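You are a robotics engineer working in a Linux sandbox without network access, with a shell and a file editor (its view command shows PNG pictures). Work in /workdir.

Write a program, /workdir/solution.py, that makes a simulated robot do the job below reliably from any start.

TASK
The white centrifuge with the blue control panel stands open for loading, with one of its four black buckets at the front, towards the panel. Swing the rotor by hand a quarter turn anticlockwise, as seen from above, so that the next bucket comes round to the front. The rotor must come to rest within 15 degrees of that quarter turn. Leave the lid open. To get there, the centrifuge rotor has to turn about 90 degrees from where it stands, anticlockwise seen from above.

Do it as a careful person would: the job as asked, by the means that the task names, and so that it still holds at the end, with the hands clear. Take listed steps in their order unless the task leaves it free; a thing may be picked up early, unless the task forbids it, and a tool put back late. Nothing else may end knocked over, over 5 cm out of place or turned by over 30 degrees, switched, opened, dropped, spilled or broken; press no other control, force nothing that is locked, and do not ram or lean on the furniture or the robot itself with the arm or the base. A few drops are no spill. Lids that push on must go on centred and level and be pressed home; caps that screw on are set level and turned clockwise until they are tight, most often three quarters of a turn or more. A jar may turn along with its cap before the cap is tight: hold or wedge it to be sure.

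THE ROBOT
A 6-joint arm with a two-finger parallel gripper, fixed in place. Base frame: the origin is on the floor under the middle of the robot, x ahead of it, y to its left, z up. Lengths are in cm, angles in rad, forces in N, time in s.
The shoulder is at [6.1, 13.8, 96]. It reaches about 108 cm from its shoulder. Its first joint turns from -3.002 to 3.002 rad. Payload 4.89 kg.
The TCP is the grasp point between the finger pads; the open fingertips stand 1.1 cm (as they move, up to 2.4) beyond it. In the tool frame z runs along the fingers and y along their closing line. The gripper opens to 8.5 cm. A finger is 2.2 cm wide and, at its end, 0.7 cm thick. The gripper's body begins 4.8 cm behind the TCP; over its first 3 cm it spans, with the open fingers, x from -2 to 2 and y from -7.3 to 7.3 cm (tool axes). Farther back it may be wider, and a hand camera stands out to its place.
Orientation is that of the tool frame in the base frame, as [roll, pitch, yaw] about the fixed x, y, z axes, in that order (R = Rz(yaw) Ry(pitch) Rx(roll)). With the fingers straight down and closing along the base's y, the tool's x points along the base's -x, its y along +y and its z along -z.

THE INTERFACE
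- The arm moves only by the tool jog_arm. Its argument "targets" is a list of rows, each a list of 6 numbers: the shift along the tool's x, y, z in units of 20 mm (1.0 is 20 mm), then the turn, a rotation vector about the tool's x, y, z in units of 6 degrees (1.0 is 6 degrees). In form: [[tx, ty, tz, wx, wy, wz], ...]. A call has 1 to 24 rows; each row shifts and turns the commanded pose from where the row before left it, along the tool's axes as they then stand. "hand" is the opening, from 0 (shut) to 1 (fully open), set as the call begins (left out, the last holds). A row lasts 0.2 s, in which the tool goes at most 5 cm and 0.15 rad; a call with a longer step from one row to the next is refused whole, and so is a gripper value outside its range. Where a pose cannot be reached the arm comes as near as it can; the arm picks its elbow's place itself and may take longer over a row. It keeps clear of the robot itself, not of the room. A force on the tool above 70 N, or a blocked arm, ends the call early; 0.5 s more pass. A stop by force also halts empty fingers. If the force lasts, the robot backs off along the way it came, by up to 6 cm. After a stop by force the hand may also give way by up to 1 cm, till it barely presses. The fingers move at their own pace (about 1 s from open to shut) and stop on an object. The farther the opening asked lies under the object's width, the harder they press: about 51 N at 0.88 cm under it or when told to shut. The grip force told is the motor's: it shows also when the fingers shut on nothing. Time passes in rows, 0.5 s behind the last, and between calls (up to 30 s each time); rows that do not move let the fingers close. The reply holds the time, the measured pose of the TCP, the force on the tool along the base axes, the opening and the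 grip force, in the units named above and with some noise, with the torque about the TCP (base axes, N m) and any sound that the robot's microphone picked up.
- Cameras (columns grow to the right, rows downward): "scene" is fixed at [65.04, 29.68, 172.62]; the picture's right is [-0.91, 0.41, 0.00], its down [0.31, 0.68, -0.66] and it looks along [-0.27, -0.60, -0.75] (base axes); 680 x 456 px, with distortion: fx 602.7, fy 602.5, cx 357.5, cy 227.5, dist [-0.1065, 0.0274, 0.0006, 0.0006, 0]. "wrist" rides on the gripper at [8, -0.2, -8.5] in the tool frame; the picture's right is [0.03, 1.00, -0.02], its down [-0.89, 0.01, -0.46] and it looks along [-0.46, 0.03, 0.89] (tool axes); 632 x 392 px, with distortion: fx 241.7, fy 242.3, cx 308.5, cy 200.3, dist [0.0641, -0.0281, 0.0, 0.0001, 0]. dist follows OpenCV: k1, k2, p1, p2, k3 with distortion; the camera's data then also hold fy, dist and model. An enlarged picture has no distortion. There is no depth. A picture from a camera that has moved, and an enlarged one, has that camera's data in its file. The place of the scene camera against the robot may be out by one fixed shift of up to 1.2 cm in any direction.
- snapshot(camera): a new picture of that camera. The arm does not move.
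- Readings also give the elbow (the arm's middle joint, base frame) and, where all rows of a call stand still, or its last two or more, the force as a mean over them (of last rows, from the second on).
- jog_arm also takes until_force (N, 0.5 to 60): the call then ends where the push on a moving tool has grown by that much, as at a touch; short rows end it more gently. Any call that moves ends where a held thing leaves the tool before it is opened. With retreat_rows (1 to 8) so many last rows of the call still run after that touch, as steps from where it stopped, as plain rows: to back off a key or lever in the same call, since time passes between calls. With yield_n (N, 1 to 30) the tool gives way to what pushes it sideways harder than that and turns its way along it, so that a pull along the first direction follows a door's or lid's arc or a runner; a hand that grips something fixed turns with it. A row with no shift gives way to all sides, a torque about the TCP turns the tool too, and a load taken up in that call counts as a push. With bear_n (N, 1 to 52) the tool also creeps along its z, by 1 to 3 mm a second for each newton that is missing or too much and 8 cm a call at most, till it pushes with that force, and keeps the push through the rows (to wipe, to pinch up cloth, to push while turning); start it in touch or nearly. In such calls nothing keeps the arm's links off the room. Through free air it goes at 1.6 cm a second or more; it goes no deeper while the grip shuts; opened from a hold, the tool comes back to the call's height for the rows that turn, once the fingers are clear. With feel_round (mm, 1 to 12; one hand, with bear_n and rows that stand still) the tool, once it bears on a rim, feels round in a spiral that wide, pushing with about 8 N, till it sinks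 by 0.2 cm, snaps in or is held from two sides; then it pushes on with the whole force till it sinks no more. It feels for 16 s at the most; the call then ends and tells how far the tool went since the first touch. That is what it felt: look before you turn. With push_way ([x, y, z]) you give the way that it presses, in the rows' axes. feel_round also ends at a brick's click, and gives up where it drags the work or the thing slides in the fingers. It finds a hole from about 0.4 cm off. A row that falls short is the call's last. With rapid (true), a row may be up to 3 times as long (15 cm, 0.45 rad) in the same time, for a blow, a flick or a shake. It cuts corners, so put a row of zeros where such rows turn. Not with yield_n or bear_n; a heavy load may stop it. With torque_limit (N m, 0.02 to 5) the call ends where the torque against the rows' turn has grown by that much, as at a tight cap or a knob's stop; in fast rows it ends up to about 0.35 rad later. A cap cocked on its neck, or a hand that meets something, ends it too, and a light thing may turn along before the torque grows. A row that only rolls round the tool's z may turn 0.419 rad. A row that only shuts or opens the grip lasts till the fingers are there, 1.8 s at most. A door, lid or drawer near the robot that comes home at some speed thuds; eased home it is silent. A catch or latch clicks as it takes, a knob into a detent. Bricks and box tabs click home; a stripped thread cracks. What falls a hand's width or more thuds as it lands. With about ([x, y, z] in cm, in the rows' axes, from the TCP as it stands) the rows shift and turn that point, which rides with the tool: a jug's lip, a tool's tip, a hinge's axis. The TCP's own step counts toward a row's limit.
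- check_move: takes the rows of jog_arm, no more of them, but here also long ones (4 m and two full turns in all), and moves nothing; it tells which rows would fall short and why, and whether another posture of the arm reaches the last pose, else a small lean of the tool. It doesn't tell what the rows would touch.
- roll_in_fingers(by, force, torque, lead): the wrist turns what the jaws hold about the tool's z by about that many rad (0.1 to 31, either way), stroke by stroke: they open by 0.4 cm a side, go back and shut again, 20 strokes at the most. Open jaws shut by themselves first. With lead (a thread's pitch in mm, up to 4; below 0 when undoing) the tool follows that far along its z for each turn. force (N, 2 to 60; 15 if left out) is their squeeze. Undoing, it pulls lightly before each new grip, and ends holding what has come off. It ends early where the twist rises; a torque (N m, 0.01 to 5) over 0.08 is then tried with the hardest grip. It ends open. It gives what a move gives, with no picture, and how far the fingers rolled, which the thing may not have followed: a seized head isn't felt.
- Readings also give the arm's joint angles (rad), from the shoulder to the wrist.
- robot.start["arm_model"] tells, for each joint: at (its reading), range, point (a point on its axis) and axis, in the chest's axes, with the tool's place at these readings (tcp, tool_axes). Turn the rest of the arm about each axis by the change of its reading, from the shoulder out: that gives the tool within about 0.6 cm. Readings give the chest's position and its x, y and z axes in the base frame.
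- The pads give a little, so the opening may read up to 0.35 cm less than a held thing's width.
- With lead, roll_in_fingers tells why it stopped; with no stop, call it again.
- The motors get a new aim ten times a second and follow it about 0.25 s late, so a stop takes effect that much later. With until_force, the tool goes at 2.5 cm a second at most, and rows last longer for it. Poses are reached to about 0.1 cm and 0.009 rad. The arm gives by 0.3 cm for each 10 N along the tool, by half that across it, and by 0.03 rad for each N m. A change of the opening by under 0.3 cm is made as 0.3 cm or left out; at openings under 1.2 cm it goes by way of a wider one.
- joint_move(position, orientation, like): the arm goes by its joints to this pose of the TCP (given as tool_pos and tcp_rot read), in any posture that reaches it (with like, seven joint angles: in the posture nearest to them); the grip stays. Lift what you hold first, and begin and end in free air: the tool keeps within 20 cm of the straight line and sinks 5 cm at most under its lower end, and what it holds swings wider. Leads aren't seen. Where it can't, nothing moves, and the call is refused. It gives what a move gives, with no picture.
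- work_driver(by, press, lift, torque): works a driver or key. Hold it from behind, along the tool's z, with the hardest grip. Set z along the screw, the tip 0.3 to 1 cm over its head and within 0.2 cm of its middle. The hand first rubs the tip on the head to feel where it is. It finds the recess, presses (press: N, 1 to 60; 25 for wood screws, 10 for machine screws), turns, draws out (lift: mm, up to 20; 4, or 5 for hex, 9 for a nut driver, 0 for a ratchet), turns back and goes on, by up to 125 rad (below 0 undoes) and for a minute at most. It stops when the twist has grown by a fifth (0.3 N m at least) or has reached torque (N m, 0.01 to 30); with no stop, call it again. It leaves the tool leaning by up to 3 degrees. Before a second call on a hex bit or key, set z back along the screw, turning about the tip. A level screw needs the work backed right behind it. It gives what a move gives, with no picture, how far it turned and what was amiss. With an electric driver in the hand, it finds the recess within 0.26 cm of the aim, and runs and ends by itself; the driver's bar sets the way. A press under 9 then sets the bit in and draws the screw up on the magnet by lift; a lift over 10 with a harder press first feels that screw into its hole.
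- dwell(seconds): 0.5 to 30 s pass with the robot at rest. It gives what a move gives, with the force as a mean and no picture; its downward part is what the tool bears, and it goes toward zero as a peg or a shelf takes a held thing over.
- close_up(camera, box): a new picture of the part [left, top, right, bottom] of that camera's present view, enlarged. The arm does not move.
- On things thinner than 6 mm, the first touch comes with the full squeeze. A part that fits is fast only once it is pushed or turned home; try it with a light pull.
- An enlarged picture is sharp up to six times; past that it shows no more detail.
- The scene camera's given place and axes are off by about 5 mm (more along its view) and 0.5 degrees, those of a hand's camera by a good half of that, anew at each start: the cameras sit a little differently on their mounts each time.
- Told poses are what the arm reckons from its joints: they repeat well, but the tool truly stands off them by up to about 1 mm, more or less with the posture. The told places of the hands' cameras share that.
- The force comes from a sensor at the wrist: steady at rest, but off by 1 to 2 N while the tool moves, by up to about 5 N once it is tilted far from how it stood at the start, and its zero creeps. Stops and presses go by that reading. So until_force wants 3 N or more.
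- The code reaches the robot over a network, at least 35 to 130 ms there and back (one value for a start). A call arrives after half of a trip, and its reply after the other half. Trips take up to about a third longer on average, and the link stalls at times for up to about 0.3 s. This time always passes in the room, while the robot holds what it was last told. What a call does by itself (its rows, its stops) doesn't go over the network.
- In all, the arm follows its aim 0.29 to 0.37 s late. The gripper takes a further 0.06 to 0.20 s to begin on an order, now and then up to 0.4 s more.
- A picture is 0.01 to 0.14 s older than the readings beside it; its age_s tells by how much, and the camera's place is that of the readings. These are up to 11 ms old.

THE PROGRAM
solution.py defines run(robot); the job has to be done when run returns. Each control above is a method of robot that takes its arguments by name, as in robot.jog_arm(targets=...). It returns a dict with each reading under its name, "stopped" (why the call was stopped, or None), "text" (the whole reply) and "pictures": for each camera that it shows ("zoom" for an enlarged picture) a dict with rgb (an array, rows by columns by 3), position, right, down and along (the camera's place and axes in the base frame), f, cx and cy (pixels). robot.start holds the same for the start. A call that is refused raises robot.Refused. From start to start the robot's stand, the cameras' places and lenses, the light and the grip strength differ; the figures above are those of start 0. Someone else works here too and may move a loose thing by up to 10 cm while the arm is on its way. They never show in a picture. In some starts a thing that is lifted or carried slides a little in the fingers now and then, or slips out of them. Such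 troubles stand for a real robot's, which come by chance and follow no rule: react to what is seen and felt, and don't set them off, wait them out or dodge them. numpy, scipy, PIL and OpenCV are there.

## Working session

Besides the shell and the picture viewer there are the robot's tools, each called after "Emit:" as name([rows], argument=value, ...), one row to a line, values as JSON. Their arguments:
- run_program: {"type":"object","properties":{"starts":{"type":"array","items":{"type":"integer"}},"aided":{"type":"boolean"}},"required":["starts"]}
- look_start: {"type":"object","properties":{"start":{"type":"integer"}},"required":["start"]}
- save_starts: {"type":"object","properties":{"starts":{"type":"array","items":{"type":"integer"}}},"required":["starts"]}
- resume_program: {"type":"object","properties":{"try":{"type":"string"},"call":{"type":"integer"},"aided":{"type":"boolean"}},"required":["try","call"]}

Start 0 reads:
time: 0.0
tool_pos: [42.34, 13.25, 126.18]
tcp_rot: [3.142, 0.0, 3.141]
contact_force: [0.0, 0.0, 0.0]
moment: [0.0, 0.0, 0.0]
grip_width: 8.52
finger_force: 0.0
joint angles: [-0.003, -0.253, 0.0, 1.48, 1.227, 1.571, -0.003]
elbow: [-4.6, 0.7, 137.08]
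chest position: [-0.01, -0.0, 95.99]
chest axes: [[1.0, 0.0, 0.0], [0.0, 1.0, 0.0], [0.0, 0.0, 1.0]]
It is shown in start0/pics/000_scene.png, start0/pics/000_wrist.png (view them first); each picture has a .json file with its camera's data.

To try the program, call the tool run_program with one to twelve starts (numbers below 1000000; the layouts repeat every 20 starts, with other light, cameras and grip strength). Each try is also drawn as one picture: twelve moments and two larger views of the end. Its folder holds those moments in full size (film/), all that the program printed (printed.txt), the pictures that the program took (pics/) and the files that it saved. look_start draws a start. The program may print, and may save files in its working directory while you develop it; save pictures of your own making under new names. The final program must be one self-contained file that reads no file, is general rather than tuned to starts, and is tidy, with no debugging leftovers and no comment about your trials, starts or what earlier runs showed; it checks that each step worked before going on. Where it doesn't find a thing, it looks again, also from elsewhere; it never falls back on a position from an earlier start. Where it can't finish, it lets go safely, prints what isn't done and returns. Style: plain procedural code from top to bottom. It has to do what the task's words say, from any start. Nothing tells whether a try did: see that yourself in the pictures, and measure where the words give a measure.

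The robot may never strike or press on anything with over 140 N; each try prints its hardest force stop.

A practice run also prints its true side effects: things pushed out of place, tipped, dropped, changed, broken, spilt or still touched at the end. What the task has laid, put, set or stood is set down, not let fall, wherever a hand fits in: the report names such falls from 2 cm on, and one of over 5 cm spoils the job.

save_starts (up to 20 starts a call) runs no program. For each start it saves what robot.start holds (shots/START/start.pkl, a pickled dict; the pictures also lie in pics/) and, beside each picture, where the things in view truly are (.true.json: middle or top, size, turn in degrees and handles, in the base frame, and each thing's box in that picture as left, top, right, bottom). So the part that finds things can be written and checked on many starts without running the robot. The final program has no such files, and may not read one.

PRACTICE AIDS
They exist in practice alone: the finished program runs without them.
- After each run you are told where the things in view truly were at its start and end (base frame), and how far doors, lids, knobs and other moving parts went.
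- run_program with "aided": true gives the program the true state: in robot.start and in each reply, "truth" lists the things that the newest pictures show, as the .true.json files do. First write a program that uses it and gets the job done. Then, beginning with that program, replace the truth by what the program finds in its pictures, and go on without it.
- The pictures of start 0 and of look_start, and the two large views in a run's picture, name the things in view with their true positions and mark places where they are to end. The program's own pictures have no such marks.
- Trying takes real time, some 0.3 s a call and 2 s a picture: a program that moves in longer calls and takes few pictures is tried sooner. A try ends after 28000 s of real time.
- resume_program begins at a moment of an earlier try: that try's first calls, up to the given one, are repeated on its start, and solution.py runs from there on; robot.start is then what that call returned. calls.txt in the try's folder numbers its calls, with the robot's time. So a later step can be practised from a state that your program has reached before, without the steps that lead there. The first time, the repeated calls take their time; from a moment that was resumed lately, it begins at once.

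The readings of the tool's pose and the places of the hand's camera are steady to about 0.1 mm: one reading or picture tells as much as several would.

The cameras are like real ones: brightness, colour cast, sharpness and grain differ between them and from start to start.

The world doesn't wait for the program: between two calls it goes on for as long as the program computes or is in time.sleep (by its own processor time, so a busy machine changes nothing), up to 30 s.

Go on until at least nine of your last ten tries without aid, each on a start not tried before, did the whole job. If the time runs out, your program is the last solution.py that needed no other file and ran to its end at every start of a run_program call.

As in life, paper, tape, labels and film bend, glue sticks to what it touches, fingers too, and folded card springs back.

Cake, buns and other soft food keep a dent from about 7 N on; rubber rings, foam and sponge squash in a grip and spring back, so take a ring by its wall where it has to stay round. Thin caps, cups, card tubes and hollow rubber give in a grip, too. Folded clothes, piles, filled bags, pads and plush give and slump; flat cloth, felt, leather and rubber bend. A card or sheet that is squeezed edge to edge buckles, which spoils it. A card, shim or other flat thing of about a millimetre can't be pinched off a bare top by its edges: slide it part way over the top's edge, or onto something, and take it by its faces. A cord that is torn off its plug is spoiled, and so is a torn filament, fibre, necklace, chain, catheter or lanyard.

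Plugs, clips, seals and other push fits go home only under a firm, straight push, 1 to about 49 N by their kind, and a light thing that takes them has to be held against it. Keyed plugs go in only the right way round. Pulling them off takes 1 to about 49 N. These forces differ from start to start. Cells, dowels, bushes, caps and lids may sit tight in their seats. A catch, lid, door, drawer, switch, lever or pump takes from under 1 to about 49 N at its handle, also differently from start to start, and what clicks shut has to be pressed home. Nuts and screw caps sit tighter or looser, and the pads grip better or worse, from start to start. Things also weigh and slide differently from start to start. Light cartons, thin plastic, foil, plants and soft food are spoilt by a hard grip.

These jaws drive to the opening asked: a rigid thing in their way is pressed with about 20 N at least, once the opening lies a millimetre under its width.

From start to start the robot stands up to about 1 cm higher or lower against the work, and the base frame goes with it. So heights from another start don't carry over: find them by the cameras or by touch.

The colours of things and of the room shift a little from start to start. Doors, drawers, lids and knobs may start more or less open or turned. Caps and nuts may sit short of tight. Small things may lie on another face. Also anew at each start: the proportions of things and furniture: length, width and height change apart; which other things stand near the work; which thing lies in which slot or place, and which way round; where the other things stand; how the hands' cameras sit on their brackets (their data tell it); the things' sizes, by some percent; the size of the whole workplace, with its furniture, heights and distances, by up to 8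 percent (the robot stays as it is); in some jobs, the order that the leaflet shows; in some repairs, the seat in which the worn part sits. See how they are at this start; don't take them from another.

```bash
cd /workdir; ls -laR . | head -50; cat start0/pics/*.json
```

```text
.:
total 16
drwxr-xr-x  4 agent agent 4096 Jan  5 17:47 .
drwxr-xr-x 22 root  root  4096 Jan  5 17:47 ..
drwxr-xr-x  2 agent agent 4096 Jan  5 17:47 pics
drwxr-xr-x  3 agent agent 4096 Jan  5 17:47 start0

./pics:
total 8
drwxr-xr-x 2 agent agent 4096 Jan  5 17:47 .
drwxr-xr-x 4 agent agent 4096 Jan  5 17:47 ..

./start0:
total 12
drwxr-xr-x 3 agent agent 4096 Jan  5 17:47 .
drwxr-xr-x 4 agent agent 4096 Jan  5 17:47 ..
drwxr-xr-x 2 agent agent 4096 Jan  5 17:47 pics

./start0/pics:
total 848
drwxr-xr-x 2 agent agent   4096 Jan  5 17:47 .
drwxr-xr-x 3 agent agent   4096 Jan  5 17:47 ..
-rw-r--r-- 1 agent agent    272 Jan  1  1970 000_scene.json
-rw-r--r-- 1 agent agent 474240 Jan  1  1970 000_scene.png
-rw-r--r-- 1 agent agent    270 Jan  1  1970 000_wrist.json
-rw-r--r-- 1 agent agent 375777 Jan  1  1970 000_wrist.png
{"position": [65.04, 29.68, 172.62], "right": [-0.9124, 0.4092, 0.0], "down": [0.307, 0.6846, -0.6611], "along": [-0.2705, -0.6032, -0.7503], "f": 602.7, "cx": 357.5, "cy": 227.5, "fy": 602.5, "dist": [-0.1065, 0.0274, 0.0006, 0.0006, 0], "model": "radial", "age_s": 0.06}{"position": [34.52, 13.23, 134.69], "right": [-0.027, 0.9995, 0.0181], "down": [0.8874, 0.0157, 0.4608], "along": [0.4603, 0.0286, -0.8873], "f": 241.7, "cx": 308.5, "cy": 200.3, "fy": 242.3, "dist": [0.0641, -0.0281, 0.0, 0.0001, 0], "model": "radial", "age_s": 0.028}
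```

View /workdir/start0/pics/000_scene.png

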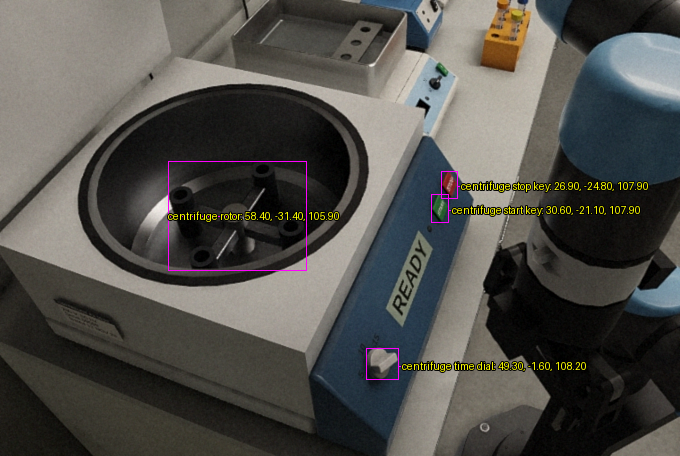

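View /workdir/start0/pics/000_wrist.png

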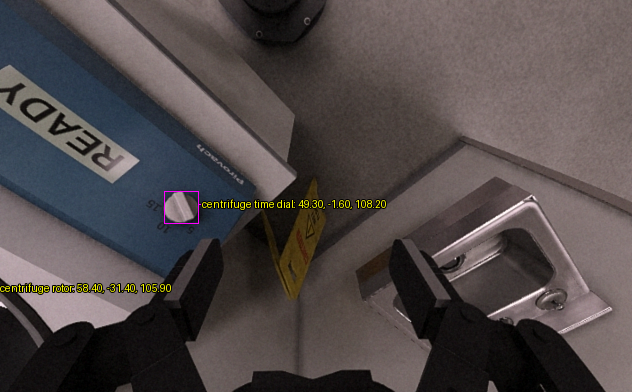

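Emit:
save_starts(starts=[0,1,2,3,4,5,6,7,8,9,10,11,12,13,14,15,16,17,18,19])

```text
shots/0: start.pkl, pics/000_scene.true.json, pics/000_wrist.true.json
shots/1: start.pkl, pics/000_scene.true.json, pics/000_wrist.true.json
shots/2: start.pkl, pics/000_scene.true.json, pics/000_wrist.true.json
shots/3: start.pkl, pics/000_scene.true.json, pics/000_wrist.true.json
shots/4: start.pkl, pics/000_scene.true.json, pics/000_wrist.true.json
shots/5: start.pkl, pics/000_scene.true.json, pics/000_wrist.true.json
shots/6: start.pkl, pics/000_scene.true.json, pics/000_wrist.true.json
shots/7: start.pkl, pics/000_scene.true.json, pics/000_wrist.true.json
shots/8: start.pkl, pics/000_scene.true.json, pics/000_wrist.true.json
shots/9: start.pkl, pics/000_scene.true.json, pics/000_wrist.true.json
shots/10: start.pkl, pics/000_scene.true.json, pics/000_wrist.true.json
shots/11: start.pkl, pics/000_scene.true.json, pics/000_wrist.true.json
shots/12: start.pkl, pics/000_scene.true.json, pics/000_wrist.true.json
shots/13: start.pkl, pics/000_scene.true.json, pics/000_wrist.true.json
shots/14: start.pkl, pics/000_scene.true.json, pics/000_wrist.true.json
shots/15: start.pkl, pics/000_scene.true.json, pics/000_wrist.true.json
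shots/16: start.pkl, pics/000_scene.true.json, pics/000_wrist.true.json
shots/17: start.pkl, pics/000_scene.true.json, pics/000_wrist.true.json
shots/18: start.pkl, pics/000_scene.true.json, pics/000_wrist.true.json
shots/19: start.pkl, pics/000_scene.true.json, pics/000_wrist.true.json
```

Emit:
look_start(start=1)

```text
time: 0.0
tool_pos: [29.52, -44.32, 119.24]
tcp_rot: [3.141, 0.0, -3.141]
contact_force: [0.0, 0.0, 0.0]
moment: [0.0, 0.0, 0.0]
grip_width: 8.53
finger_force: 0.1
joint angles: [-1.354, -0.012, 0.0, 1.457, 1.443, 1.569, -1.353]
elbow: [6.59, 0.69, 138.49]
chest position: [0.02, 0.01, 96.0]
chest axes: [[1.0, 0.0, 0.0], [0.0, 1.0, 0.0], [0.0, 0.0, 1.0]]
pictures: runs/002_start1/pics/000_scene.png, runs/002_start1/pics/000_wrist.png
```

```bash
cd /workdir; ls shots/0 shots/0/pics; cat shots/0/pics/*.true.json; python3 -c "
import pickle
d=pickle.load(open('shots/0/start.pkl','rb'))
for k,v in d.items():
    if k!='pictures': print(k,v)
for k,v in d['pictures'].items():
    print(k,{a:b for a,b in v.items() if a!='rgb'})
"
python3 -c "
import pickle,numpy as np
from PIL import Image
for g in range(4):
  for c in ['scene']:
    ims=[pickle.load(open(f'shots/{i}/start.pkl','rb'))['pictures'][c]['rgb'] for i in range(g*6,min(20,g*6+6))]
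    W=Image.new('RGB',(720*3,500*2))
    for j,im in enumerate(ims): W.paste(Image.fromarray(im),(720*(j%3),500*(j//3))); print(im.shape)
    W.save(f'pics/{c}_{g}.png')
"; nproc
```

```text
shots/0:
pics
start.pkl

shots/0/pics:
000_scene.json
000_scene.png
000_scene.true.json
000_wrist.json
000_wrist.png
000_wrist.true.json
{"time_s": 0.0, "things": [{"name": "centrifuge rotor", "centre": [58.4, -31.4, 105.9], "moves": "turns", "axis": [0.0, 0.0, 1.0], "pivot": [58.4, -31.4, 105.6], "now": -0.0, "shut_open": [0.0, 360.0], "box": [168, 161, 306, 270]}, {"name": "centrifuge time dial", "centre": [49.3, -1.6, 108.2], "handles": [[49.0, -1.3, 108.6]], "moves": "turns", "axis": [0.57, -0.56, -0.6], "pivot": [49.8, -2.1, 107.7], "now": 0.0, "shut_open": [0.0, 120.0], "box": [366, 348, 398, 379]}, {"name": "centrifuge start key", "centre": [30.6, -21.1, 107.9], "handles": [[30.5, -20.9, 108.1]], "moves": "slides", "axis": [0.57, -0.56, -0.6], "now": -0.0, "shut_open": [0.0, 0.3], "box": [431, 194, 448, 222]}, {"name": "centrifuge stop key", "centre": [26.9, -24.8, 107.9], "handles": [[26.8, -24.7, 108.1]], "moves": "slides", "axis": [0.57, -0.56, -0.6], "now": -0.0, "shut_open": [0.0, 0.3], "box": [441, 171, 457, 198]}]}{"time_s": 0.0, "things": [{"name": "centrifuge rotor", "centre": [58.4, -31.4, 105.9], "moves": "turns", "axis": [0.0, 0.0, 1.0], "pivot": [58.4, -31.4, 105.6], "now": -0.0, "shut_open": [0.0, 360.0], "box": [-32, 274, -12, 306]}, {"name": "centrifuge time dial", "centre": [49.3, -1.6, 108.2], "handles": [[49.0, -1.3, 108.6]], "moves": "turns", "axis": [0.57, -0.56, -0.6], "pivot": [49.8, -2.1, 107.7], "now": 0.0, "shut_open": [0.0, 120.0], "box": [164, 191, 198, 223]}, {"name": "centrifuge start key", "centre": [30.6, -21.1, 107.9], "handles": [[30.5, -20.9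, 108.1]], "moves": "slides", "axis": [0.57, -0.56, -0.6], "now": -0.0, "shut_open": [0.0, 0.3]}, {"name": "centrifuge stop key", "centre": [26.9, -24.8, 107.9], "handles": [[26.8, -24.7, 108.1]], "moves": "slides", "axis": [0.57, -0.56, -0.6], "now": -0.0, "shut_open": [0.0, 0.3]}]}stopped None
text time: 0.0
tool_pos: [42.34, 13.25, 126.18]
tcp_rot: [3.142, 0.0, 3.141]
contact_force: [0.0, 0.0, 0.0]
moment: [0.0, 0.0, 0.0]
grip_width: 8.52
finger_force: 0.0
joint angles: [-0.003, -0.253, 0.0, 1.48, 1.227, 1.571, -0.003]
elbow: [-4.6, 0.7, 137.08]
chest position: [-0.01, -0.0, 95.99]
chest axes: [[1.0, 0.0, 0.0], [0.0, 1.0, 0.0], [0.0, 0.0, 1.0]]
time 0.0
tool_pos [42.34, 13.25, 126.18]
tcp_rot [3.142, 0.0, 3.141]
contact_force [0.0, 0.0, 0.0]
moment [0.0, 0.0, 0.0]
grip_width 8.52
finger_force 0.0
joint angles [-0.003, -0.253, 0.0, 1.48, 1.227, 1.571, -0.003]
elbow [-4.6, 0.7, 137.08]
chest position [-0.01, -0.0, 95.99]
chest axes [[1.0, 0.0, 0.0], [0.0, 1.0, 0.0], [0.0, 0.0, 1.0]]
arm_model {'at': [-0.00401, -0.2529, 0.0, 1.47952, 1.22697, 1.5708, -0.00419], 'range': [[-2.96706, 2.96706], [-1.65806, 1.95477], [0.0, 0.0], [0.03491, 2.86234], [-1.15192, 4.76475], [-2.96706, 2.96706], [-3.05433, 3.05433]], 'point': [[6.0, 0.0, 0.0], [6.06, 13.8, 0.0], [6.06, 13.8, 0.0], [-4.63, 0.74, 41.15], [32.27, 0.6, 54.38], [32.32, 13.29, 54.38], [42.32, 13.26, 44.38]], 'axis': [[0.0, 0.0, 1.0], [0.004, 1.0, 0.0], [0.0, 0.0, 0.0], [0.004, 1.0, 0.0], [-0.004, -1.0, 0.0], [-1.0, 0.004, -0.0003], [0.0003, 0.0, -1.0]], 'slides': [False, False, False, False, False, False, False], 'tcp': [42.33, 13.26, 30.17], 'tool_axes': [[-1.0, -0.0001, -0.0003], [-0.0001, 1.0, 0.0], [0.0003, 0.0, -1.0]]}
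scene {'position': array([ 65.04,  29.68, 172.62]), 'right': array([-0.9124,  0.4092,  0.    ]), 'down': array([ 0.307 ,  0.6846, -0.6611]), 'along': array([-0.2705, -0.6032, -0.7503]), 'f': 602.7, 'cx': 357.5, 'cy': 227.5, 'fy': 602.5, 'dist': array([-0.1065,  0.0274,  0.0006,  0.0006,  0.    ]), 'model': 'radial', 'age_s': 0.06}
wrist {'position': array([ 34.52,  13.23, 134.69]), 'right': array([-0.027 ,  0.9995,  0.0181]), 'down': array([0.8874, 0.0157, 0.4608]), 'along': array([ 0.4603,  0.0286, -0.8873]), 'f': 241.7, 'cx': 308.5, 'cy': 200.3, 'fy': 242.3, 'dist': array([ 0.0641, -0.0281,  0.    ,  0.0001,  0.    ]), 'model': 'radial', 'age_s': 0.028}
(456, 680, 3)
(456, 680, 3)
(456, 680, 3)
(456, 680, 3)
(456, 680, 3)
(456, 680, 3)
(456, 680, 3)
(456, 680, 3)
(456, 680, 3)
(456, 680, 3)
(456, 680, 3)
(456, 680, 3)
(456, 680, 3)
(456, 680, 3)
(456, 680, 3)
(456, 680, 3)
(456, 680, 3)
(456, 680, 3)
(456, 680, 3)
(456, 680, 3)
2
```

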